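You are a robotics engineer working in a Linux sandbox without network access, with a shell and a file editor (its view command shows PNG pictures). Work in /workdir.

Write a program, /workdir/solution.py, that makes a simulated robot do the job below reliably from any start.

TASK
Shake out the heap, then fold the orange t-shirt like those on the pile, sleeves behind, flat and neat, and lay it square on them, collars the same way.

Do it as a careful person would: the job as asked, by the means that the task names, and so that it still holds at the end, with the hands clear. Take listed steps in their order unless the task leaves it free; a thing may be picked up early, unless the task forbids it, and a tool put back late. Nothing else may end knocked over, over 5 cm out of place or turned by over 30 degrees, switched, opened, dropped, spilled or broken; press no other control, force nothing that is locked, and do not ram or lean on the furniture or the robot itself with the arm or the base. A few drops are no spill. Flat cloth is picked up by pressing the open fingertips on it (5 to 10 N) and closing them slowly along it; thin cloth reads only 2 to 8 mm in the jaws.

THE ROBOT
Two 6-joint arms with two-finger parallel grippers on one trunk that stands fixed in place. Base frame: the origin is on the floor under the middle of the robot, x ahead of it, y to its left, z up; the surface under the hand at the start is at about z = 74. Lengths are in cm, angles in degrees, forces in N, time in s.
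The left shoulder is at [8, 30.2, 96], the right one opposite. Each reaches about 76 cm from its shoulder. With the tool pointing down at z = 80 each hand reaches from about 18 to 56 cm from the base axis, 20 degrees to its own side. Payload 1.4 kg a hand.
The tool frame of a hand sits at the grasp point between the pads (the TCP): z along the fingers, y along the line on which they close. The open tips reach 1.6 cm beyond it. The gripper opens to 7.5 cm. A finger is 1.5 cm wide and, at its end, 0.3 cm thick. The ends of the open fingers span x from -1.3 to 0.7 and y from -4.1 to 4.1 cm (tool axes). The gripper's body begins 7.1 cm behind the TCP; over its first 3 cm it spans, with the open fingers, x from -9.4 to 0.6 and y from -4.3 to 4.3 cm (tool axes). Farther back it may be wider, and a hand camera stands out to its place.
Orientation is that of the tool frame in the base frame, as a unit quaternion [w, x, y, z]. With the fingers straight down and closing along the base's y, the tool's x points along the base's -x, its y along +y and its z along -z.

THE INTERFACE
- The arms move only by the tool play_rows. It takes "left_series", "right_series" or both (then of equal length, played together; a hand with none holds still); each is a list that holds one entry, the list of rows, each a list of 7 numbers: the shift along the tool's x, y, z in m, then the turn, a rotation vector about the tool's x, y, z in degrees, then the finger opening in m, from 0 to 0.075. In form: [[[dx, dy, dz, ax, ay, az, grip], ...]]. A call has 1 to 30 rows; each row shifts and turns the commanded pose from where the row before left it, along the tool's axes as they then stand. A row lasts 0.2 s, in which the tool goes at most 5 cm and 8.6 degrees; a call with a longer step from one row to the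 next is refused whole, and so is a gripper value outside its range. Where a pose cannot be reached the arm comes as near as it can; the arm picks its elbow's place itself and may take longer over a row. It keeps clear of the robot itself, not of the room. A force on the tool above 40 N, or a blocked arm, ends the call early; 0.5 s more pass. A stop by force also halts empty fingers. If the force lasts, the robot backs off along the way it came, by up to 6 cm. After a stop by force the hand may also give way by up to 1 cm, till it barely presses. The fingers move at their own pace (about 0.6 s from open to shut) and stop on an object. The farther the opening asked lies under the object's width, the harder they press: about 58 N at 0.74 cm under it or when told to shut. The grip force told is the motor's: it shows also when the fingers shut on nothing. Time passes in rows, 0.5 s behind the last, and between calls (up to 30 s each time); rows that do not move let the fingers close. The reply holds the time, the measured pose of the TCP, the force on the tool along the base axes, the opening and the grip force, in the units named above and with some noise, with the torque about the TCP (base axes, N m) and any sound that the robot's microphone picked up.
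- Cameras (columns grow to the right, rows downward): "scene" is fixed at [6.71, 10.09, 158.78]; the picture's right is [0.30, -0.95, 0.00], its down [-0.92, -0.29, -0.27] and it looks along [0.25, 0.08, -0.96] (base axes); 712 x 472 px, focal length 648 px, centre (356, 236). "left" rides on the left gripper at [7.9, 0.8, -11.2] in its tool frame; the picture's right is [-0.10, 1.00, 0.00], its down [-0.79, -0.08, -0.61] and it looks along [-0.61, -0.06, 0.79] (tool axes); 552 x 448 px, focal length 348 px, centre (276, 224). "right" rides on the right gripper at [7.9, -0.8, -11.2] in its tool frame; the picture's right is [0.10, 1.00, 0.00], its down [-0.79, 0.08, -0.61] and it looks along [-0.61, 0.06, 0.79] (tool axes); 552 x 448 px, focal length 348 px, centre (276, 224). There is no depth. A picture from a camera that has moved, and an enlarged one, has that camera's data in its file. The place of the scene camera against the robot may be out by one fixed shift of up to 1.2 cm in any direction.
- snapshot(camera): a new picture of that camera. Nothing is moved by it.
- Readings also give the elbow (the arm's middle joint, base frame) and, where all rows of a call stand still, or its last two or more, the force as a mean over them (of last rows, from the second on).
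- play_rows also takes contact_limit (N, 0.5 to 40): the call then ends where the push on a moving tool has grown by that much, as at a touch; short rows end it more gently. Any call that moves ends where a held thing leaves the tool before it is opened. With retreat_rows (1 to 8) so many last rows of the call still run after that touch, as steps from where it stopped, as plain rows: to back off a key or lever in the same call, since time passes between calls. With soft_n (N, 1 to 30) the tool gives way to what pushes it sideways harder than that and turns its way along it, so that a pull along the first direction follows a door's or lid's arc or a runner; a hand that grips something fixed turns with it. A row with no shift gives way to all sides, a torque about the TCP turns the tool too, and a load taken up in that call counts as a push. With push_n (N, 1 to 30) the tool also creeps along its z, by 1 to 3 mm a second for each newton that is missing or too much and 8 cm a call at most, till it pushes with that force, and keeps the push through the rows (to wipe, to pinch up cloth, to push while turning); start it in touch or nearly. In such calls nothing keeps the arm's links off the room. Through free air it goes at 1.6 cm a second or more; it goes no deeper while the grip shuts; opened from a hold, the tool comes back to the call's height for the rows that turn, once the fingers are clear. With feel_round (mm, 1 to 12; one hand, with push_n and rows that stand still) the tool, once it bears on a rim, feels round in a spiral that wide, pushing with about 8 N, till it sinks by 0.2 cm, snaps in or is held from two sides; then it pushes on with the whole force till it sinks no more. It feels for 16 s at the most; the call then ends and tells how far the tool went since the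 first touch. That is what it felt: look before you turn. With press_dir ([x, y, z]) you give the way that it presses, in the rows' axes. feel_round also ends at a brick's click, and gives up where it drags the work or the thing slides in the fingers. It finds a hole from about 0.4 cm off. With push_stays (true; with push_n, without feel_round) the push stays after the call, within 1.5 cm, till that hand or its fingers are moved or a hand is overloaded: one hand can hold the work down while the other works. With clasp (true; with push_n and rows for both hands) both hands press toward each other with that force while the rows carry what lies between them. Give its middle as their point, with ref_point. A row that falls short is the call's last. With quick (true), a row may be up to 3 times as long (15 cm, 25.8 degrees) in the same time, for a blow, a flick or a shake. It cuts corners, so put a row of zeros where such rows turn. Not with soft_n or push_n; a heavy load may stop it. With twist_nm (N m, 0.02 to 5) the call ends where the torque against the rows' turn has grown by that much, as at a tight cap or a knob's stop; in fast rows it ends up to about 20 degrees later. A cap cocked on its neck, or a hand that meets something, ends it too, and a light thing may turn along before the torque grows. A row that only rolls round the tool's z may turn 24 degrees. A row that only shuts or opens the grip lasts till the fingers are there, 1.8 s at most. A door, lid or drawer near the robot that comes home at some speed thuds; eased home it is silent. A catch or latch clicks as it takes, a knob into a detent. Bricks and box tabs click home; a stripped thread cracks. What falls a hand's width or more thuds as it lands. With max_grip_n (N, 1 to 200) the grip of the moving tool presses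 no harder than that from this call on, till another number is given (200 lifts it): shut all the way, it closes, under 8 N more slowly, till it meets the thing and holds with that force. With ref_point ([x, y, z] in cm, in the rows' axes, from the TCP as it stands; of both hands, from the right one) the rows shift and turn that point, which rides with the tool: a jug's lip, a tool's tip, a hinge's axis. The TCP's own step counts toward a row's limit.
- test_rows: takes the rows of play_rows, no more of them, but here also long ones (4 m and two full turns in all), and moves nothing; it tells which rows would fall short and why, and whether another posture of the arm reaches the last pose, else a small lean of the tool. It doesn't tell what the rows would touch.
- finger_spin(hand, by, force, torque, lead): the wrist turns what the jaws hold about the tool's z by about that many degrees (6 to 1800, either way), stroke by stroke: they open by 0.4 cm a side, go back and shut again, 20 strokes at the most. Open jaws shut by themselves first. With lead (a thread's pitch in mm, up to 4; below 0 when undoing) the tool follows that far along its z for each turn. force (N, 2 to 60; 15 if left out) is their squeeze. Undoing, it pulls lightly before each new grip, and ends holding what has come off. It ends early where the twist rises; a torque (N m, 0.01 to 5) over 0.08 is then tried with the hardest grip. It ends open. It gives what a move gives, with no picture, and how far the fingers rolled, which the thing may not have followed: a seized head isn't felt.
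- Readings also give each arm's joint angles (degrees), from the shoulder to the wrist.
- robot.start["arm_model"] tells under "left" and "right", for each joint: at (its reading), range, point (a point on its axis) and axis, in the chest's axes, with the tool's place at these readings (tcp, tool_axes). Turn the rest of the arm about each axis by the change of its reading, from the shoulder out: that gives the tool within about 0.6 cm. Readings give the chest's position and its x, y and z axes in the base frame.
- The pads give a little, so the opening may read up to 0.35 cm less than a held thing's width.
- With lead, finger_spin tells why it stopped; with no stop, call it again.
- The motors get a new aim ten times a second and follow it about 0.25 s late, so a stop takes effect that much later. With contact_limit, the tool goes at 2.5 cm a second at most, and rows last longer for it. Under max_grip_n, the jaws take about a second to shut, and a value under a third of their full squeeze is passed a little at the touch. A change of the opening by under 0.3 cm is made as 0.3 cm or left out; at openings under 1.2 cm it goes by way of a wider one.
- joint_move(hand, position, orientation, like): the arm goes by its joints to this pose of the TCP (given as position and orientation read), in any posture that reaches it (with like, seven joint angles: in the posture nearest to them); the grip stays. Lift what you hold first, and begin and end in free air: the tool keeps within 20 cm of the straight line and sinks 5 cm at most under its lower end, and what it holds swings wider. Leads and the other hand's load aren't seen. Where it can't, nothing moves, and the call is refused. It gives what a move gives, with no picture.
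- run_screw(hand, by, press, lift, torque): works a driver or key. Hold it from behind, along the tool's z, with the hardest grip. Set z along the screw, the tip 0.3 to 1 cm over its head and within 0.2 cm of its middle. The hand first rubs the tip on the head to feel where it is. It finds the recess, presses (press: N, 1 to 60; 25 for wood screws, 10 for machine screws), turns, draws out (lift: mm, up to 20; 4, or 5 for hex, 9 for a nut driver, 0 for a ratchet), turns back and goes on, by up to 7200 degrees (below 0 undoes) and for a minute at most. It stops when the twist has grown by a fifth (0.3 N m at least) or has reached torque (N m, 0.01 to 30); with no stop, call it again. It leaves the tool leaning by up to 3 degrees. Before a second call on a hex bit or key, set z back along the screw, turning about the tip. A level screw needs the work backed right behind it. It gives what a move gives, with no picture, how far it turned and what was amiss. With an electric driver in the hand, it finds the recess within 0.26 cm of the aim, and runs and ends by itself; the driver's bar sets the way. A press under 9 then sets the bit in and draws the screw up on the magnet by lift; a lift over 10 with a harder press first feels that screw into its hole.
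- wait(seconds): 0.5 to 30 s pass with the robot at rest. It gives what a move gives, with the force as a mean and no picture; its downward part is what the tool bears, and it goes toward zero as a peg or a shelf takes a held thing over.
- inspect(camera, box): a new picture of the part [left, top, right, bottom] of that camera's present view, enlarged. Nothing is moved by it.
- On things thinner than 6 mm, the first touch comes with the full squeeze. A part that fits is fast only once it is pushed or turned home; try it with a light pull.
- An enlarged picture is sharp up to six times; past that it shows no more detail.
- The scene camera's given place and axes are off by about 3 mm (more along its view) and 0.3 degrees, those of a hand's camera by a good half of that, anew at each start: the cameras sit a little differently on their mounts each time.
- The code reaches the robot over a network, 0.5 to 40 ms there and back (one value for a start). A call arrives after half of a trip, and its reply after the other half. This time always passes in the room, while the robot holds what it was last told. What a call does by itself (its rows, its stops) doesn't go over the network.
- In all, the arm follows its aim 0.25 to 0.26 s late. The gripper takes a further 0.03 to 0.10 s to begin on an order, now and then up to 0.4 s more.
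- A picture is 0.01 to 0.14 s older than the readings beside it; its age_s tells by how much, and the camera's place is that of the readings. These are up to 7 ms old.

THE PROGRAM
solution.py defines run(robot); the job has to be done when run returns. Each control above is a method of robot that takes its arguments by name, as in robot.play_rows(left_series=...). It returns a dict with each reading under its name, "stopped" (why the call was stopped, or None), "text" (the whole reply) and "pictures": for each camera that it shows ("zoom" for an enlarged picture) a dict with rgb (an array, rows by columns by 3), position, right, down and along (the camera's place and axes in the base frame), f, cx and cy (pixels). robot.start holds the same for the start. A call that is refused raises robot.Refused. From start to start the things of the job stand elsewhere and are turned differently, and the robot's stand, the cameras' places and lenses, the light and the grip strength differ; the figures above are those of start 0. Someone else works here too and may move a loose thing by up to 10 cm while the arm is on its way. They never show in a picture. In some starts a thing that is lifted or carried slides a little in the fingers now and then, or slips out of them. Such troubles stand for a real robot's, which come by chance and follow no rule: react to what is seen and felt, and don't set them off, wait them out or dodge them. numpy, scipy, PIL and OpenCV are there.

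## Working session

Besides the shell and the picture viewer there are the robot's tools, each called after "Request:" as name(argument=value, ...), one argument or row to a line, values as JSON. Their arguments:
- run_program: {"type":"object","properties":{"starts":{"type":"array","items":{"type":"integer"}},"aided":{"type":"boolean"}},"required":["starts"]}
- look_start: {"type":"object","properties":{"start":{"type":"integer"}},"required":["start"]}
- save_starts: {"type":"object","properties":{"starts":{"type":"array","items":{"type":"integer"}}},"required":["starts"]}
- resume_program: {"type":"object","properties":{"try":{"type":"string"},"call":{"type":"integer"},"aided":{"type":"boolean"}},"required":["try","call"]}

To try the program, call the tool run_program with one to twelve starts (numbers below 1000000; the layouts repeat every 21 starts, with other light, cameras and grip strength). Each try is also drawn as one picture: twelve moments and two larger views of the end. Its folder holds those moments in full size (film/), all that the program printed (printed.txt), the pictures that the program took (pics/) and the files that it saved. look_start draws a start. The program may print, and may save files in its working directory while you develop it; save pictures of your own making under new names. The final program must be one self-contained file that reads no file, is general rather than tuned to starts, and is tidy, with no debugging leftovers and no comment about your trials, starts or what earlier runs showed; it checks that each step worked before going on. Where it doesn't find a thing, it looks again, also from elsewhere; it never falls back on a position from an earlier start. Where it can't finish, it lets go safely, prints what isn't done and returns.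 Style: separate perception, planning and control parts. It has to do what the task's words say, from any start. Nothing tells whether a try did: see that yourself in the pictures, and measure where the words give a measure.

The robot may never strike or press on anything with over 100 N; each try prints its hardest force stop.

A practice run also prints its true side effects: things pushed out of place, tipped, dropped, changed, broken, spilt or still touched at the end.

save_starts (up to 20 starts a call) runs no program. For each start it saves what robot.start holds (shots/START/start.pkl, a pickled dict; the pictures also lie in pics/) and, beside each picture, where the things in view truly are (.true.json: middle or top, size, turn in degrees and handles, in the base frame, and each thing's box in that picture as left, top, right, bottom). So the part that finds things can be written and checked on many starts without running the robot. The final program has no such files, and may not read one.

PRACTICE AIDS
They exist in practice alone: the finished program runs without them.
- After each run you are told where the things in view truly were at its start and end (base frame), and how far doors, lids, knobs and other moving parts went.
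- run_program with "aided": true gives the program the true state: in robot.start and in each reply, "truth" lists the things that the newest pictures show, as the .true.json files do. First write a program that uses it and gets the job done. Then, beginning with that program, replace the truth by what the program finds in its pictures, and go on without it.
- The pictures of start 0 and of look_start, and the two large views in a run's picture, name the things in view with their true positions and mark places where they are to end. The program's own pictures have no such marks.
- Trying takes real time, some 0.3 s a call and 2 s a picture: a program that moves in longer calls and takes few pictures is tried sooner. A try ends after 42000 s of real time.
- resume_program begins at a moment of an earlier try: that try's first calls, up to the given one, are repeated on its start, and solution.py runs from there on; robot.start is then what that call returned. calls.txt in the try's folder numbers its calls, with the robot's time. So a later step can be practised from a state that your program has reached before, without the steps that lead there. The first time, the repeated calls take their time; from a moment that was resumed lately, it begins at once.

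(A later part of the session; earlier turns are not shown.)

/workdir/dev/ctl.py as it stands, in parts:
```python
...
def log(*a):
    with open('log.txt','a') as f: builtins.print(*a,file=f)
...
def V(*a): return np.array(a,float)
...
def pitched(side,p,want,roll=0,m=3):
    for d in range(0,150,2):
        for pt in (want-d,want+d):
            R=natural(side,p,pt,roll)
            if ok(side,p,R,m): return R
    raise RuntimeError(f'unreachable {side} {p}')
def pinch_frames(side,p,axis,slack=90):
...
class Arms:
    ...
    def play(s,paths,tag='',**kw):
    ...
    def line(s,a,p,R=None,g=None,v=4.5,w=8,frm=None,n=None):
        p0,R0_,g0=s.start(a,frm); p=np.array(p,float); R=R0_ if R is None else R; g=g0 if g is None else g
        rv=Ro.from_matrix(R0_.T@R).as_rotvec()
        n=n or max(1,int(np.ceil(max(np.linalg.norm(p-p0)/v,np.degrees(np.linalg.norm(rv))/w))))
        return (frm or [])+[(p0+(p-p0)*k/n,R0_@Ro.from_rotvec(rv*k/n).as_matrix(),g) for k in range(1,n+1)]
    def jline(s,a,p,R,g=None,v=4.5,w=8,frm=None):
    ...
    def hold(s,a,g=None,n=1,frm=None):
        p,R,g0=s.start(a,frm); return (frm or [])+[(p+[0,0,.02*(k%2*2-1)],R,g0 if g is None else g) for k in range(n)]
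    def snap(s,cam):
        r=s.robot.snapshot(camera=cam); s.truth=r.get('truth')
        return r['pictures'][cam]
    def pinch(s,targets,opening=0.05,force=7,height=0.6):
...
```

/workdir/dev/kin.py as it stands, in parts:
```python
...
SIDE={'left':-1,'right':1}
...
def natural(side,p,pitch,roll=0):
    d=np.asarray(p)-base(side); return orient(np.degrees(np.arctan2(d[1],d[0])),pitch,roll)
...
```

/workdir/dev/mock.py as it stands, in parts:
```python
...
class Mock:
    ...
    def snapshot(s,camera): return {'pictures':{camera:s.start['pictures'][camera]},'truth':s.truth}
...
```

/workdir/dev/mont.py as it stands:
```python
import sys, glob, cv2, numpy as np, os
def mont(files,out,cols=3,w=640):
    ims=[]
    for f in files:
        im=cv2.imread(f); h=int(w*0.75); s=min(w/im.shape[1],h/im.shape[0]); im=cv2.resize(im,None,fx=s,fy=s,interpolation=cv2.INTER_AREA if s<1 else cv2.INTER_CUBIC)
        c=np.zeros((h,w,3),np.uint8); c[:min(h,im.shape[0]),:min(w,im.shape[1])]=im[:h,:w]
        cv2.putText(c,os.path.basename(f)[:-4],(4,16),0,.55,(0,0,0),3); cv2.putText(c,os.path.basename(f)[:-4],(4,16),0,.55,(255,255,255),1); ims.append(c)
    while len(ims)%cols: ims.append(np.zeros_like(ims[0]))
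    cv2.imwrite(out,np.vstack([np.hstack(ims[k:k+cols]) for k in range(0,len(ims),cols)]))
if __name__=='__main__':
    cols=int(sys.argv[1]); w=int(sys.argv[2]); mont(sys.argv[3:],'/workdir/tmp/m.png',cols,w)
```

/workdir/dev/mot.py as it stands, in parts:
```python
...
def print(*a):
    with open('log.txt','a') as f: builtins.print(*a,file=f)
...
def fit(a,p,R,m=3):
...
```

```bash
cd /workdir && cat solution.py && cat dev/mot.py && cat dev/mock.py dev/dry.sh && cat tmp/rect.py && ls runs
```

```text
import sys; sys.path.insert(0,'/workdir/dev')
from ctl import *
import mot
def run(robot):
    b=Arms(robot)
    pl=V(50,32,140); pr=V(50,-10,140)
    b.cmd={L:(pl,mot.fit(L,pl,natural(L,pl,-10))),Rr:(pr,mot.fit(Rr,pr,natural(Rr,pr,-12)))}; b.grip={L:0,Rr:0}
    def both(pts,half=22.5,yc=14):
        return {a:[(V(x,yc+s*half,z),pitched(a,V(x,yc+s*half,z),pt),0.0) for x,z,pt in pts] for a,s in ((L,1),(Rr,-1))}
    t=both([(27,147,-20)])
    b.play({a:b.hold(a,n=3,frm=b.jline(a,*t[a][0][:2],v=2.5)) for a in t},'back')
    b.play(both([(40,147,-20),(53,146,-20),(58,143,-20),(60,138,-12),(62,125,5),(60,112,22),(54,102,40),(48,94,55)]),'fling',quick=True)
    t=both([(26,78,90)])
    b.play({a:b.line(a,*t[a][0][:2],v=3) for a in t},'drag')
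    path={}
    for a,p in ((L,V(30,55,112)),(Rr,V(35,-40,112))):
        path[a]=b.line(a,b.cmd[a][0]+[0,0,10],frm=b.hold(a,0.04,2))
        path[a]=b.jline(a,p,pitched(a,p,60),frm=path[a],g=.075)
    b.play(path,'release')
    b.snap('scene')
    for a,views in ((L,[((30,28,110),72,0),((45,22,110),62,0),((50,25,100),70,0),((36,10,105),80,0),((40,35,120),45,100),((40,35,120),45,-100),((30,55,112),60,0)]),
                    (Rr,[((35,-10,110),68,0),((42,0,108),64,0),((30,-32,110),72,0),((25,-32,102),90,0),((40,-25,120),45,100),((40,-25,120),45,-100)])):
        for p,pt,roll in views:
            p=V(*p); b.play({a:b.jline(a,p,pitched(a,p,pt,roll))},'view'); b.snap(a)
            if p[2]<106: b.snap('scene')
import time, numpy as np, pickle, cv2
from kin import *
from scipy.spatial.transform import Slerp
import builtins
def print(*a):
    with open('log.txt','a') as f: builtins.print(*a,file=f)
np.set_printoptions(suppress=True)
class Bot:
    def __init__(s,robot):
        s.robot=robot; s.r=robot.start; s.t=time.time(); s.n=0; s.hist={}
        s.cmd={a:s.pose(a) for a in SIDE}
        s.grip={a:(0.075 if s.r[a+'_finger_gap']>7 else 0.0 if s.r[a+'_finger_gap']<1.2 else s.r[a+'_finger_gap']/100) for a in SIDE}
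    def restore(s,run):
        h=pickle.load(open(f'/workdir/runs/{run}/cmd.pkl','rb')); k=min(h,key=lambda c:abs(c-s.r['clock'])); print('restore',k,s.r['clock']); s.cmd,s.grip=map(dict,h[k]); s.hist={c:v for c,v in h.items() if c<=k}
    def pose(s,a): return np.array(s.r[a+'_position']),quat2R(s.r[a+'_orientation'])
    def q(s,a): return joints(s.r,a)
    def log(s,tag):
        r=s.r; out=f"[{tag}] real {time.time()-s.t:.1f} clock {r['clock']} stop {r['stopped']}"
        for a in SIDE:
            p,R=s.pose(a); e=p-s.cmd[a][0]; ang=np.degrees(Ro.from_matrix(s.cmd[a][1].T@R).magnitude())
            out+=f"\n    {a[0]} {np.round(p,1)} err {np.round(e,2)} {ang:.1f}deg F {r[a+'_wrist_force']} gap {r[a+'_finger_gap']} gf {r[a+'_gripper_force']}"
        for l in r['text'].split('\n'):
            k=l.split(':')[0]
            if not (k.startswith(('left_','right_','chest','clock')) or 'joints allow' in l): out+='\n    ! '+l
        for t in r.get('truth') or []:
            if t['name']=='orange t-shirt': out+=f"\n    T own {t['own_corners']} neck {t['neck']} open {t['lies_open']}"
        print(out); s.t=time.time()
        s.hist[r['clock']]=(dict(s.cmd),dict(s.grip)); pickle.dump(s.hist,open('cmd.pkl','wb'))
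    def play(s,paths,tag='',**kw):
        "paths: side -> list of (p,R,grip)"
        n=max(len(v) for v in paths.values())
        paths={a:v+[v[-1]]*(n-len(v)) for a,v in paths.items()}
        for k in range(0,n,30):
            args={}
            for a,v in paths.items():
                p0,R0_=s.cmd[a]; rows=[]
                for p,R,g in v[k:k+30]:
                    rows.append([*(R0_.T@(p-p0)/100),*np.degrees(Ro.from_matrix(R0_.T@R).as_rotvec()),g]); p0,R0_=p,R
                    s.grip[a]=g
                    if margin(ik(a,p,R))<0: print('WARN reach',tag,a,np.round(p,1),round(margin(ik(a,p,R)),1))
                s.cmd[a]=(p0,R0_); args[a+'_series']=[[[float(x) for x in row] for row in rows]]
            s.r=s.robot.play_rows(**args,**kw); s.log(tag)
            if s.r['stopped']:
                for a in paths: s.cmd[a]=s.pose(a)
                break
        return s.r
    def line(s,a,p,R=None,g=None,v=4.5,w=8,frm=None,n=None):
        p0,R0_=frm[:2] if frm else s.cmd[a]; p=np.array(p,float); R=R0_ if R is None else R; g=s.grip[a] if g is None else g
        rv=Ro.from_matrix(R0_.T@R).as_rotvec()
        n=n or max(1,int(np.ceil(max(np.linalg.norm(p-p0)/v,np.degrees(np.linalg.norm(rv))/w))))
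        return [(p0+(p-p0)*k/n,R0_@Ro.from_rotvec(rv*k/n).as_matrix(),g) for k in range(1,n+1)]
    def jline(s,a,p,R,g=None,v=4.5,w=8,frm=None):
        p0,R0_=frm[:2] if frm else s.cmd[a]; g=s.grip[a] if g is None else g
        q0=ik(a,p0,R0_); q1=ik(a,p,R)
        assert margin(q1)>-0.5,(a,p,q1)
        n=1
        while True:
            ps=[fk(a,q0+(q1-q0)*k/n) for k in range(n+1)]
            if all(np.linalg.norm(A[0]-B[0])<=v and np.degrees(Ro.from_matrix(A[1].T@B[1]).magnitude())<=w for A,B in zip(ps,ps[1:])): break
            n+=1
        return [(p,R,g) for p,R in ps[1:]]
    def hold(s,a,g,n=1): return [(*s.cmd[a],g)]*n
    def snap(s,cam,name=None):
        r=s.robot.snapshot(camera=cam); p=r['pictures'][cam]
        for t in r.get('truth') or []:
            if t['name']=='orange t-shirt': print(f"    T own {t['own_corners']} neck {t['neck']} open {t['lies_open']} top {t['top_z']} corners {t['corners']}")
        return p
def max_pitch(a,p,want=90,roll=0,m=3):
    for pt in range(int(want),-90,-1):
        if margin(ik(a,p,natural(a,p,pt,roll)))>m: return pt
def look_pose(a,eye,target,roll=0):
    "tool pose that puts the hand camera at eye looking at target"
    s=SIDE[a]; cam=np.array([7.9,-0.8*s,-11.2]); al=np.array([-0.61,0.06*s,0.79]); al/=np.linalg.norm(al)
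    ri=np.array([0.10*s,1.0,0]); ri-=al*(ri@al); ri/=np.linalg.norm(ri); C=np.stack([ri,np.cross(al,ri),al],1)
    d=np.array(target,float)-eye; d/=np.linalg.norm(d)
    best=None
    for rr in range(-180,180,10):
        x=np.cross([0,0,1.],d) if abs(d[2])<.999 else np.array([0,1.,0]); x/=np.linalg.norm(x)
        Wc=np.stack([x,np.cross(d,x),d],1)@rz(rr); R=Wc@C.T; p=np.array(eye)-R@cam
        m=min(margin(ik(a,p,R)),15)-abs(wrap(rr-roll))*.02
        if best is None or m>best[0]: best=(m,p,R)
    return best
def shirt(b):
    for r in (b.r,):
        for t in r.get('truth') or []:
            if t['name']=='orange t-shirt': return t
    for cam in ('scene','left','right'):
        r=b.robot.snapshot(camera=cam)
        for t in r.get('truth') or []:
            if t['name']=='orange t-shirt': return t
def zoom(b,cam,pic,P,half):
    d=np.array(P)-pic['position']; z=d@pic['along']; u=pic['cx']+pic['f']*(d@pic['right'])/z; v=pic['cy']+pic['f']*(d@pic['down'])/z
    h=half*pic['f']/z; H,W=pic['rgb'].shape[:2]
    box=[int(max(0,u-h*W/H)),int(max(0,v-h)),int(min(W,u+h*W/H)),int(min(H,v+h))]
    try: return b.robot.inspect(camera=cam,box=box)['pictures']['zoom']
    except b.robot.Refused as e: print('zoom refused',e)
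def fit(a,p,R,m=3):
    "nearest feasible orientation to R at p"
    if margin(ik(a,p,R))>m: return R
    rng=np.random.default_rng(0); dirs=rng.normal(size=(150,3)); dirs/=np.linalg.norm(dirs,axis=1)[:,None]
    for ang in range(3,120,3):
        c=[(margin(ik(a,p,M)),i,M) for i,M in enumerate(Ro.from_rotvec(dirs*np.radians(ang)).as_matrix()@R)]
        best=max(c,key=lambda t:t[0])
        if best[0]>m: return best[2]
    raise RuntimeError(f'unreachable {a} {p}')
_jl=Bot.jline
def jline(s,a,p,R,**kw): return _jl(s,a,p,fit(a,p,R),**kw)
Bot.jline=jline
def pitched(a,p,want,roll=0,m=3):
    "radial orientation with the pitch nearest to want"
    for d in range(0,150):
        for pt in (want-d,want+d):
            R=natural(a,p,pt,roll)
            if margin(ik(a,p,R))>m: return R
    raise RuntimeError(f'unreachable {a} {p}')
import sys, pickle, json, glob, runpy, numpy as np
sys.path.insert(0,'/workdir/dev')
from kin import *
import ctl
class Refused(Exception): pass
class Mock:
    Refused=Refused
    def __init__(s,i):
        s.start=pickle.load(open(f'/workdir/shots/{i}/start.pkl','rb'))
        s.truth=json.load(open(f'/workdir/shots/{i}/pics/000_scene.true.json'))['things']; s.start['truth']=s.truth; s.clock=0
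        init=ctl.Arms.__init__
        def hook(arms,robot): init(arms,robot); s.arms=arms
        ctl.Arms.__init__=hook
    def reply(s):
        r=dict(s.start); r['pictures']={}; r['text']=''; r['clock']=round(s.clock,1)
        for a,(p,R) in s.arms.cmd.items():
            q=ik(a,p,R); r[a+'_position']=list(p); r[a+'_orientation']=R2quat(R); r[a+'_finger_gap']=max(s.arms.grip[a]*100,0.6)
            if q is not None: r[a+'_joint angles']=[q[0],q[1],0,*q[2:]]
        return r
    def play_rows(s,left_series=None,right_series=None,quick=False,**kw):
        for a,ser in (('left',left_series),('right',right_series)):
            if ser is None: continue
            rows=ser[0]; assert 1<=len(rows)<=30; k=3 if quick else 1
            for i,row in enumerate(rows):
                if np.linalg.norm(row[:3])>.05*k+1e-9 or np.linalg.norm(row[3:6])>8.6*k or not 0<=row[6]<=.075: raise Refused(f'{a} {i} {row}')
        s.clock+=.2*len(rows)+.5
        return s.reply()
    def joint_move(s,**kw): s.clock+=2; return s.reply()
    def wait(s,seconds): s.clock+=seconds; return s.reply()
    def snapshot(s,camera): return {'pictures':{camera:s.start['pictures'][camera]},'truth':s.truth}
    def inspect(s,camera,box): return {'pictures':{'zoom':s.start['pictures'][camera]},'truth':s.truth}
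if __name__=='__main__':
    runpy.run_path('/workdir/solution.py')['run'](Mock(int(sys.argv[1])))
#!/bin/bash
mkdir -p /workdir/tmp/dry; cd /workdir/tmp/dry; rm -f log.txt; python3 /workdir/dev/mock.py "$@" 2>&1 | tail -8; grep WARN log.txt | head -12; grep clock log.txt | tail -1
import pickle, numpy as np, cv2
def topview(p, z=74.0, x0=-10,x1=100,y0=-85,y1=75,s=4):
    xs=x1-(np.arange(int((x1-x0)*s))+.5)/s; ys=y1-(np.arange(int((y1-y0)*s))+.5)/s
    X,Y=np.meshgrid(xs,ys,indexing='ij')
    P=np.stack([X,Y,np.full_like(X,z)],-1)-np.array(p['position'])
    d=P@np.array(p['along']); d=np.where(d>1,d,np.nan)
    u=p['cx']+p['f']*(P@np.array(p['right']))/d; v=p['cy']+p['f']*(P@np.array(p['down']))/d
    u=np.nan_to_num(u,nan=-10); v=np.nan_to_num(v,nan=-10)
    im=cv2.remap(np.ascontiguousarray(p['rgb']),(u-.5).astype('f4'),(v-.5).astype('f4'),cv2.INTER_LINEAR)
    return im
def grid(im,x0=-10,x1=100,y0=-85,y1=75,s=4,step=10):
    im=im.copy()
    for x in range(int(np.ceil(x0/step)*step),int(x1)+1,step):
        r=int((x1-x)*s); cv2.line(im,(0,r),(12,r),(0,255,255),1); cv2.putText(im,str(x),(14,r+4),0,.35,(0,255,255),1)
        for y in range(int(np.ceil(y0/step)*step),int(y1)+1,step):
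            c=int((y1-y)*s); cv2.circle(im,(c,r),1,(0,255,255),-1)
    for y in range(int(np.ceil(y0/step)*step),int(y1)+1,step):
        c=int((y1-y)*s); cv2.putText(im,str(y),(c-8,im.shape[0]-4),0,.35,(0,255,255),1)
    return im
if __name__=='__main__':
    for name,rng in (('a',[3,8,10,12,14,24,31,38,39]),):
        ims=[]
        for i in rng:
            d=pickle.load(open(f'shots/{i}/start.pkl','rb'))
            im=grid(topview(d['pictures']['scene'])); cv2.putText(im,str(i),(60,30),0,1,(255,255,255),2); ims.append(im)
        M=np.vstack([np.hstack(ims[k:k+3]) for k in range(0,9,3)])
        cv2.imwrite(f'tmp/r_{name}.png',M[...,::-1])
002_start1
004_start0
005_start0
006_start3
006_start5
006_start9
007_start1
007_start10
007_start13
007_start14
007_start16
007_start2
007_start3
007_start5
007_start6
007_start7
007_start8
007_start9
008_start13
009_start0
009_start14
009_start8
010_start13
```

```bash
cd /workdir && ls runs/010_start13 runs/010_start13/pics runs/010_start13/film && cat shots/13/pics/000_scene.true.json && tail -40 runs/010_start13/log.txt | cut -c1-260
```

```text
runs/010_start13:
calls.txt
cmd.pkl
film
film.png
log.txt
pics
printed.txt
solution.py

runs/010_start13/film:
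00_26s.png
01_32s.png
02_41s.png
03_41s.png
04_46s.png
05_47s.png
06_47s.png
07_56s.png
08_62s.png
09_65s.png
10_74s.png
11_74s.png

runs/010_start13/pics:
031_scene.json
031_scene.png
033_left.json
033_left.png
035_left.json
035_left.png
037_left.json
037_left.png
038_scene.json
038_scene.png
040_left.json
040_left.png
041_scene.json
041_scene.png
043_left.json
043_left.png
046_left.json
046_left.png
048_left.json
048_left.png
050_right.json
050_right.png
053_right.json
053_right.png
055_right.json
055_right.png
057_right.json
057_right.png
058_scene.json
058_scene.png
060_right.json
060_right.png
063_right.json
063_right.png
{"time_s": 0.0, "things": [{"name": "orange t-shirt", "centre": [31.6, 22.6, 78.6], "corners": [[36.2, 10.9, 75.1], [40.3, 31.2, 80.8], [22.2, 32.8, 75.5], [23.6, 13.1, 74.5]], "top_z": 88.1, "own_corners": [[21.8, 26.9, 74.2], [25.0, 25.0, 74.1], [22.0, 18.7, 77.0], [22.1, 20.0, 74.4]], "lies_open": 0.12, "neck": [37.4, 20.5, 81.9], "box": [218, 109, 401, 279]}, {"name": "folded orange t-shirt", "centre": [43.3, -32.0, 77.9], "size": [28.6, 37.2, 2.0], "yaw": -79.0, "tilt": 0, "foot_top_z": [77.0, 78.9], "box": [614, 16, 712, 275]}, {"name": "folded orange t-shirt", "centre": [42.6, -31.5, 76.0], "size": [28.6, 37.2, 2.0], "yaw": -82.0, "tilt": 0, "foot_top_z": [75.0, 77.0], "box": [603, 125, 712, 278]}, {"name": "shirt board", "centre": [43.1, -31.8, 74.5], "size": [31.0, 38.0, 1.0], "yaw": -81.0, "tilt": 0, "foot_top_z": [74.0, 75.0], "box": [600, 9, 712, 291]}]}[back] real 23 clock 32.1 | l [ 27.1  35.7 147. ] e[ 0.1 -0.8  0. ] 2d F[-0.4, -0.1, -0.7] gap 0.17 | r [ 27.4  -8.2 146.7] e[ 0.4  0.3 -0.2] 1d F[1.0, 1.4, 3.7] gap 0.19
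    T [[25.8, 35.6, 148.1], [29.8, -6.0, 145.3], [24.2, -4.7, 95.6], [22.9, 35.8, 94.2]] neck [25.8, 14.8, 83.5] open 0.1
[fling] real 19 clock 34.3 | l [48.8 36.2 93.8] e[ 0.8 -0.3 -0.2] 1d F[3.1, -1.1, -1.4] gap 0.17 | r [47.8 -7.4 93. ] e[-0.2  1.  -1. ] 2d F[4.1, 3.1, -1.1] gap 0.19
    T [[48.4, 36.2, 93.3], [48.9, -7.6, 90.0], [75.0, -8.8, 74.1], [75.1, 39.5, 74.1]] neck [59.1, 14.2, 74.2] open 0.42
[drag] real 23 clock 36.8 | l [26.2 36.1 78.2] e[ 0.1 -0.4  0.2] 1d F[1.2, -3.1, 2.9] gap 0.17 | r [26.6 -8.  78.5] e[0.6 0.5 0.5] 2d F[0.2, 1.2, 2.5] gap 0.19
    T [[25.5, 36.1, 77.3], [27.3, -9.1, 76.0], [74.5, -8.9, 74.1], [75.0, 39.8, 74.1]] neck [58.4, 14.4, 74.2] open 0.64
[release] real 19 clock 40.9 | l [ 29.9  55.  111.9] e[-0.1  0.  -0.1] 1d F[-1.6, -3.2, -3.3] gap 7.49 | r [ 35.3 -40.1 111.7] e[ 0.3 -0.1 -0.3] 1d F[-0.6, 1.0, -3.3] gap 7.49
    T [[26.1, 37.1, 75.3], [26.7, -9.3, 74.2], [74.5, -8.9, 74.1], [75.0, 39.8, 74.1]] neck [58.4, 14.4, 74.2] open 0.65
[view] real 2 clock 43.1 | l [ 30.7  28.  110.1] e[0.7 0.  0.1] 1d F[2.8, 1.1, 3.1] gap 7.49
    T [[26.1, 37.1, 75.3], [26.7, -9.3, 74.2], [74.5, -8.9, 74.1], [75.0, 39.8, 74.1]] neck [58.4, 14.4, 74.2] open 0.65
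[view] real 1 clock 44.4 | l [ 44.4  22.5 109.5] e[-0.6  0.5 -0.5] 1d F[-4.3, 2.0, -4.3] gap 7.49
    T [[26.1, 37.1, 75.3], [26.7, -9.3, 74.2], [74.5, -8.9, 74.1], [75.0, 39.8, 74.1]] neck [58.4, 14.4, 74.2] open 0.65
[view] real 1 clock 45.6 | l [ 49.6  24.9 100.5] e[-0.4 -0.1  0.5] 1d F[1.6, -0.9, 3.0] gap 7.49
    T [[26.1, 37.1, 75.3], [26.7, -9.3, 74.2], [74.5, -8.9, 74.1], [75.0, 39.8, 74.1]] neck [58.4, 14.4, 74.2] open 0.65
[view] real 2 clock 47.4 | l [ 36.4   9.7 104.1] e[ 0.4 -0.3 -0.9] 1d F[1.1, -0.8, -1.9] gap 7.49
    T [[26.1, 37.1, 75.3], [26.7, -9.3, 74.2], [74.5, -8.9, 74.1], [75.0, 39.8, 74.1]] neck [58.4, 14.4, 74.2] open 0.65
[view] real 2 clock 49.9 | l [ 39.6  34.6 119.6] e[-0.4 -0.4 -0.4] 2d F[1.5, -2.0, 3.2] gap 7.49
    T [[26.1, 37.1, 75.3], [26.7, -9.3, 74.2], [74.5, -8.9, 74.1], [75.0, 39.8, 74.1]] neck [58.4, 14.4, 74.2] open 0.65
[view] real 4 clock 55.7 | l [ 39.7  34.7 119.7] e[-0.3 -0.3 -0.3] 3d F[-1.0, -1.5, -2.6] gap 7.49
    T [[26.1, 37.1, 75.3], [26.7, -9.3, 74.2], [74.5, -8.9, 74.1], [75.0, 39.8, 74.1]] neck [58.4, 14.4, 74.2] open 0.65
[view] real 2 clock 58.2 | l [ 30.4  54.7 111.8] e[ 0.4 -0.3 -0.2] 2d F[-2.5, -3.9, -5.5] gap 7.49
    T [[26.1, 37.1, 75.3], [26.7, -9.3, 74.2], [74.5, -8.9, 74.1], [75.0, 39.8, 74.1]] neck [58.4, 14.4, 74.2] open 0.65
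[view] real 2 clock 60.5 | r [ 34.9  -9.9 110.1] e[-0.1  0.1  0.1] 1d F[-5.6, -3.0, -5.4] gap 7.49
    T [[26.1, 37.1, 75.3], [26.7, -9.3, 74.2], [74.5, -8.9, 74.1], [75.0, 39.8, 74.1]] neck [58.4, 14.4, 74.2] open 0.65
[view] real 1 clock 61.6 | r [ 41.9  -0.5 107.6] e[-0.1 -0.5 -0.4] 2d F[-4.8, -4.6, -5.1] gap 7.49
    T [[26.1, 37.1, 75.3], [26.7, -9.3, 74.2], [74.5, -8.9, 74.1], [75.0, 39.8, 74.1]] neck [58.4, 14.4, 74.2] open 0.65
[view] real 2 clock 64.1 | r [ 30.4 -31.9 110.2] e[0.4 0.1 0.2] 1d F[1.6, -0.7, 1.6] gap 7.49
    T [[26.1, 37.1, 75.3], [26.7, -9.3, 74.2], [74.5, -8.9, 74.1], [75.0, 39.8, 74.1]] neck [58.4, 14.4, 74.2] open 0.65
[view] real 1 clock 65.3 | r [ 25.  -31.8 102.3] e[-0.   0.2  0.3] 1d F[0.0, 1.6, 1.1] gap 7.49
    T [[26.1, 37.1, 75.3], [26.7, -9.3, 74.2], [74.5, -8.9, 74.1], [75.0, 39.8, 74.1]] neck [58.4, 14.4, 74.2] open 0.65
[view] real 3 clock 68.4 | r [ 40.  -25.4 118.7] e[-0.1 -0.4 -1.3] 3d F[0.0, -0.3, -1.8] gap 7.49
    T [[26.1, 37.1, 75.3], [26.7, -9.3, 74.2], [74.5, -8.9, 74.1], [75.0, 39.8, 74.1]] neck [58.4, 14.4, 74.2] open 0.65
[view] real 4 clock 74.2 | r [ 40.  -25.1 119.1] e[-0.  -0.1 -0.9] 3d F[2.2, -0.4, 1.6] gap 7.49
    T [[26.1, 37.1, 75.3], [26.7, -9.3, 74.2], [74.5, -8.9, 74.1], [75.0, 39.8, 74.1]] neck [58.4, 14.4, 74.2] open 0.65
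```

View /workdir/start0/pics/000_scene.png

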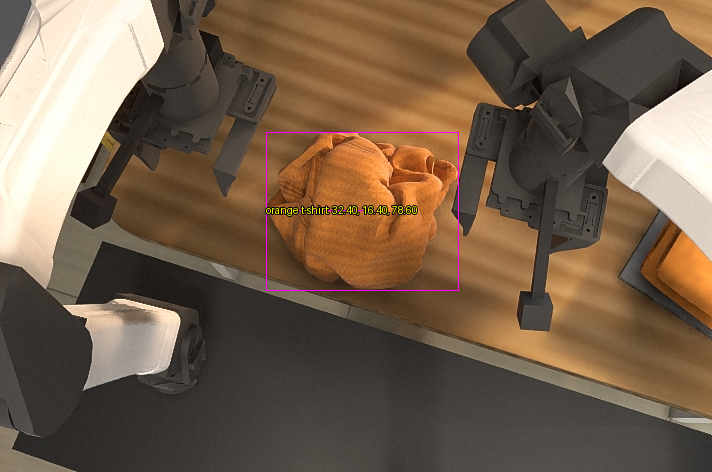

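```bash
cd /workdir && python3 dev/mont.py 2 700 runs/010_start13/pics/050_right.png runs/010_start13/pics/035_left.png runs/010_start13/pics/057_right.png runs/010_start13/film/11_74s.png
```

```text
(no output)
```

View /workdir/tmp/m.png

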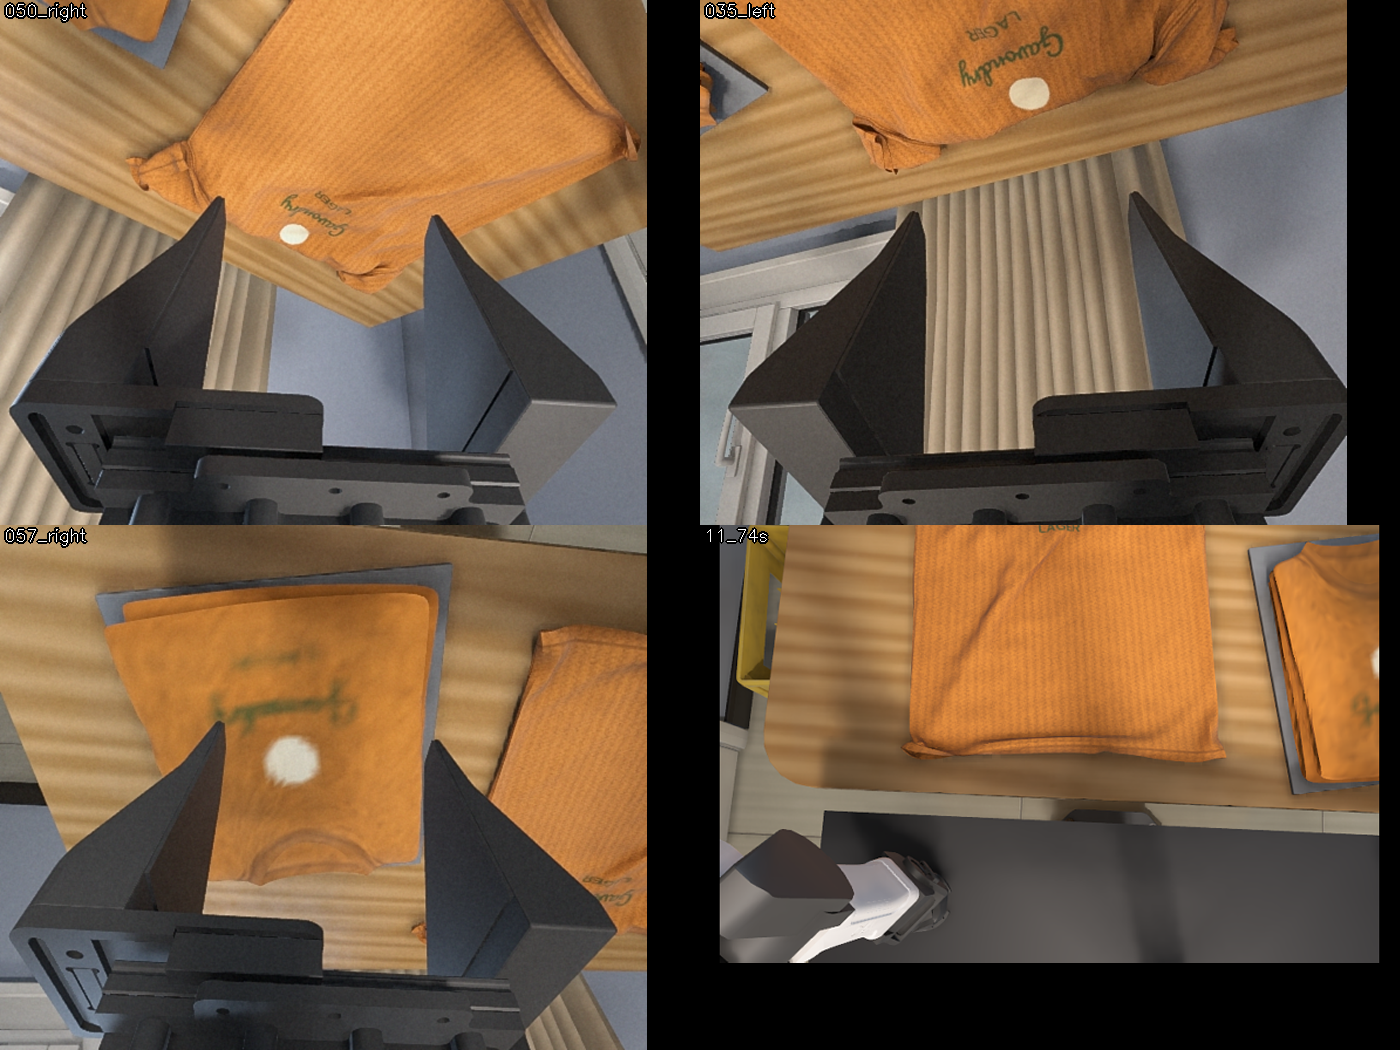

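```bash
cd /workdir && python3 - <<'E'
import json,numpy as np
for i in range(21):
    T=json.load(open(f'shots/{i}/pics/000_scene.true.json'))['things']
    for c in ('left','right'):
        T+=json.load(open(f'shots/{i}/pics/000_{c}.true.json'))['things']
    b=[t for t in T if t['name']=='shirt board']; s=[t for t in T if t['name']=='folded orange t-shirt']; h=[t for t in T if t['name']=='orange t-shirt']
    if b:
        c=np.array(b[0]['centre'][:2]); a=np.radians(b[0]['yaw']+90); u=np.array([np.cos(a),np.sin(a)]); v=np.array([-u[1],u[0]])
        cl=c+17*u+12.5*v; cr=c+17*u-12.5*v
        print(i,c,round(b[0]['yaw']+90),'rl %.0f rr %.0f'%(np.linalg.norm(cl-[6,30]),np.linalg.norm(cr-[6,-30])),'leftmost %.0f'%max((c+19*k*u+15.5*v)[1] for k in(-1,1)),h[0]['centre'],s[0]['size'] if s else None)
    else: print(i,'no board',h[0]['centre'])
E
cat runs/010_start13/calls.txt | head -32 | cut -c1-150
```

```text
0 no board [32.4, 16.4, 78.6]
1 no board [32.4, 16.4, 78.6]
2 [ 49.9 -35.9] -6 rl 83 rr 63 leftmost -18 [32.4, 16.4, 78.6] [28.6, 37.2, 2.0]
3 [ 49.4 -30. ] 15 rl 71 rr 64 leftmost -10 [31.4, 23.5, 78.1] [28.6, 37.2, 2.0]
4 no board [32.4, 16.4, 78.6]
5 [ 46.2 -31.5] 12 rl 71 rr 60 leftmost -12 [27.6, 20.5, 78.1] [28.6, 37.2, 2.0]
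6 no board [31.4, 18.5, 78.1]
7 [ 40.8 -32. ] 1 rl 71 rr 54 leftmost -16 [27.6, 20.5, 78.1] [28.6, 37.2, 2.0]
8 [ 42.6 -32.6] 4 rl 72 rr 56 leftmost -16 [27.6, 20.5, 78.1] [28.6, 37.2, 2.0]
9 [ 49.4 -35.1] -20 rl 87 rr 60 leftmost -14 [31.6, 17.6, 78.6] [28.6, 37.2, 2.0]
10 [ 58.6 -26.3] 19 rl 75 rr 73 leftmost -5 [37.6, 20.5, 78.1] [28.6, 37.2, 2.0]
11 no board [32.4, 16.3, 78.6]
12 no board [41.1, -19.1, 78.1]
13 [ 43.1 -31.8] 9 rl 70 rr 57 leftmost -14 [31.6, 22.6, 78.6] [28.6, 37.2, 2.0]
14 [ 42.4 -33.8] 8 rl 71 rr 57 leftmost -16 [27.6, 20.5, 78.1] [28.6, 37.2, 2.0]
15 no board [32.4, 16.4, 78.6]
16 [ 49.7 -30.9] 19 rl 71 rr 64 leftmost -10 [32.6, 15.5, 78.1] [28.6, 37.2, 2.0]
17 no board [27.6, 20.5, 78.1]
18 no board [27.6, 15.5, 78.1]
19 [ 45.9 -31.4] 23 rl 67 rr 61 leftmost -10 [31.4, 23.5, 78.1] [28.6, 37.2, 2.0]
20 no board [32.4, 16.4, 78.6]
1 0.0 s inspect
2 2.6 s play_rows
3 5.1 s play_rows
4 9.6 s play_rows
5 9.6 s snapshot
6 11.9 s play_rows
7 12.0 s snapshot
8 14.5 s play_rows
9 14.5 s snapshot
10 17.0 s play_rows
11 21.0 s play_rows
12 21.0 s snapshot
13 21.0 s snapshot
14 23.9 s play_rows
15 23.9 s snapshot
16 26.1 s play_rows
17 26.1 s snapshot
18 28.8 s play_rows
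19 32.1 s play_rows
20 34.3 s play_rows
21 36.8 s play_rows
22 40.9 s play_rows
23 40.9 s snapshot
24 43.1 s play_rows
25 43.1 s snapshot
26 44.4 s play_rows
27 44.4 s snapshot
28 45.6 s play_rows
29 45.6 s snapshot
30 45.7 s snapshot
31 47.4 s play_rows
32 47.4 s snapshot
```

```bash
cd /workdir && cat >> dev/ctl.py <<'E'

import os
def ticket(n):
    "next free variant number (dev only)"
    for k in range(n):
        try: os.close(os.open(f'/workdir/tmp/tk/{k}',os.O_CREAT|os.O_EXCL)); return k
        except FileExistsError: pass
    return int(os.environ.get('TK',0))
def shirt(b):
    for cam in ('scene','left','right'):
        for t in b.robot.snapshot(camera=cam).get('truth') or []:
            if t['name']=='orange t-shirt': log('    TT',{k:t[k] for k in ('own_corners','neck','corners','top_z','lies_open')}); return t
VIEW={L:(V(30,40,110),70),Rr:(V(33,-14,110),68)}
def retreat(b,sides=SIDE,g=0.03,up=8):
    path={}
    for a in sides:
        p,pt=VIEW[a]
        path[a]=b.line(a,b.cmd[a][0]+[0,0,up],frm=b.hold(a,g,2))
        path[a]=b.jline(a,p,pitched(a,p,pt),frm=path[a],g=.075)
    b.play(path,'retreat')
def look(b):
    t=shirt(b); b.snap(L); b.snap(Rr); return t
E
mkdir -p tmp/tk; rm -f tmp/tk/*
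cat > solution.py <<'E'
import sys; sys.path.insert(0,'/workdir/dev')
from ctl import *
import mot
def run(robot):
    b=Arms(robot); k=ticket(2); log('variant',k,time.ctime())
    pl=V(50,32,140); pr=V(50,-10,140)
    b.cmd={L:(pl,mot.fit(L,pl,natural(L,pl,-10))),Rr:(pr,mot.fit(Rr,pr,natural(Rr,pr,-12)))}; b.grip={L:0,Rr:0}
    def both(pts,half=22.5,yc=14):
        return {a:[(V(x,yc+s*half,z),pitched(a,V(x,yc+s*half,z),pt),0.0) for x,z,pt in pts] for a,s in ((L,1),(Rr,-1))}
    def through(pts,v,tag,**kw):
        t=both(pts); path={a:None for a in t}
        for i in range(len(pts)):
            n=max(len(b.line(a,*t[a][i][:2],v=v,frm=path[a]))-len(path[a] or []) for a in t)
            path={a:b.line(a,*t[a][i][:2],n=n,frm=path[a]) for a in t}
        b.play(path,tag,**kw)
    if k==1:
        t=both([(27,147,-20)])
        b.play({a:b.hold(a,n=3,frm=b.jline(a,*t[a][0][:2],v=2.5)) for a in t},'back')
        b.play(both([(40,147,-20),(53,146,-20),(58,145,-20)]),'pulse',quick=True)
        for i in range(14):
            r=robot.snapshot(camera='scene')
            for t in r.get('truth') or []:
                if t['name']=='orange t-shirt': log(r.get('clock'),t['own_corners'],t['neck'])
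            time.sleep(.1)
        log(time.ctime()); return
    t=both([(21,142,-10)])
    b.play({a:b.hold(a,n=2,frm=b.jline(a,*t[a][0][:2],v=2.5)) for a in t},'back')
    through([(36,134,10),(50,118,40),(63,102,55),(61,97,58),(48,84,80),(39,78,90)],3,'lay')
    retreat(b); t=look(b)
    # sleeves out
    yc=np.mean([c[1] for c in t['own_corners'][:2]]); x0=t['neck'][0]
    sl=sorted(t['own_corners'][2:],key=lambda c:-c[1])
    def grab(pts,axis,**kw):
        tg={}
        for a,p in pts.items():
            fr=pinch_frames(a,V(p[0],p[1],76),axis)
            if fr: tg[a]=(p,fr[0])
            else: log('no frame',a,p)
        if tg: b.pinch(tg,**kw)
        return tg
    tg=grab({L:sl[0][:2],Rr:sl[1][:2]},90,opening=.04)
    b.play({a:b.line(a,V(x0+17,yc-SIDE[a]*35,78),v=2.5,frm=b.line(a,b.cmd[a][0]+[0,0,4])) for a in tg},'sleeves out')
    retreat(b); t=look(b)
    # side folds
    tg=grab({L:(x0+22,yc+20.5),Rr:(x0+22,yc-20.5)},90,opening=.04)
    path={}
    for a in tg:
        path[a]=[]; s=-SIDE[a]; p0=b.cmd[a][0]
        for th in np.linspace(0,np.pi,8)[1:]:
            path[a]=b.line(a,V(p0[0],yc+s*(14+6.5*np.cos(th)),76+th/np.pi*2+6*np.sin(th)),frm=path[a])
    b.play(path,'fold'); b.snap('scene')
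    retreat(b); t=look(b)
    log(time.ctime())
E
TK=0 dev/dry.sh 13; rm -f tmp/tk/*; touch tmp/tk/0; dev/dry.sh 13; rm -f tmp/tk/*
```

```text
    ~~~~~~^^^^^^^^^^^^^^^^
  File "/workdir/dev/ctl.py", line 72, in play
    s.r=s.robot.play_rows(**args,**kw); s.note(tag,paths)
        ~~~~~~~~~~~~~~~~~^^^^^^^^^^^^^
  File "/workdir/dev/mock.py", line 25, in play_rows
    if np.linalg.norm(row[:3])>.05*k+1e-9 or np.linalg.norm(row[3:6])>8.6*k or not 0<=row[6]<=.075: raise Refused(f'{a} {i} {row}')
                                                                                                    ^^^^^^^^^^^^^^^^^^^^^^^^^^^^^^^
Refused: left 4 [0.2559215418784855, -0.2858542046600809, -0.13473630300304282, -0.43037911449975735, -0.41033562237373444, 0.01550630075736437, 0.075]
WARN reach sleeves out left [49.8 55.1 78.3] -99 24.9
WARN reach sleeves out left [51.3 57.  78.2] -99 27.0
WARN reach sleeves out left [52.9 59.  78.1] -99 29.1
WARN reach sleeves out left [54.4 61.  78. ] -99 31.3
WARN reach sleeves out right [31.2 11.  79.7] -2.5 8.4
WARN reach sleeves out right [33.   9.4 79.6] -5.3 9.8
WARN reach sleeves out right [34.8  7.9 79.5] -8.2 11.3
WARN reach sleeves out right [36.6  6.4 79.3] -11.1 12.9
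WARN reach sleeves out right [38.3  4.8 79.2] -14.0 14.5
WARN reach sleeves out right [40.1  3.3 79.1] -16.9 16.1
WARN reach sleeves out right [41.9  1.7 78.9] -19.8 17.8
WARN reach sleeves out right [43.7  0.2 78.8] -22.6 19.5
[sleeves out] real 0 clock 27.0 | l [54.4 61.  78. ] e[0. 0. 0.] 0d F[-0.2, 0.7, 0.5] gap 0.6 | r [54.4 -9.  78. ] e[0. 0. 0.] 0d F[-0.1, 0.0, 0.4] gap 0.6
[pulse] real 0 clock 4.4 | l [ 58.   36.5 145. ] e[0. 0. 0.] 0d F[-0.2, 0.7, 0.5] gap 0.6 | r [ 58.   -8.5 145. ] e[0. 0. 0.] 0d F[-0.1, 0.0, 0.4] gap 0.6
```

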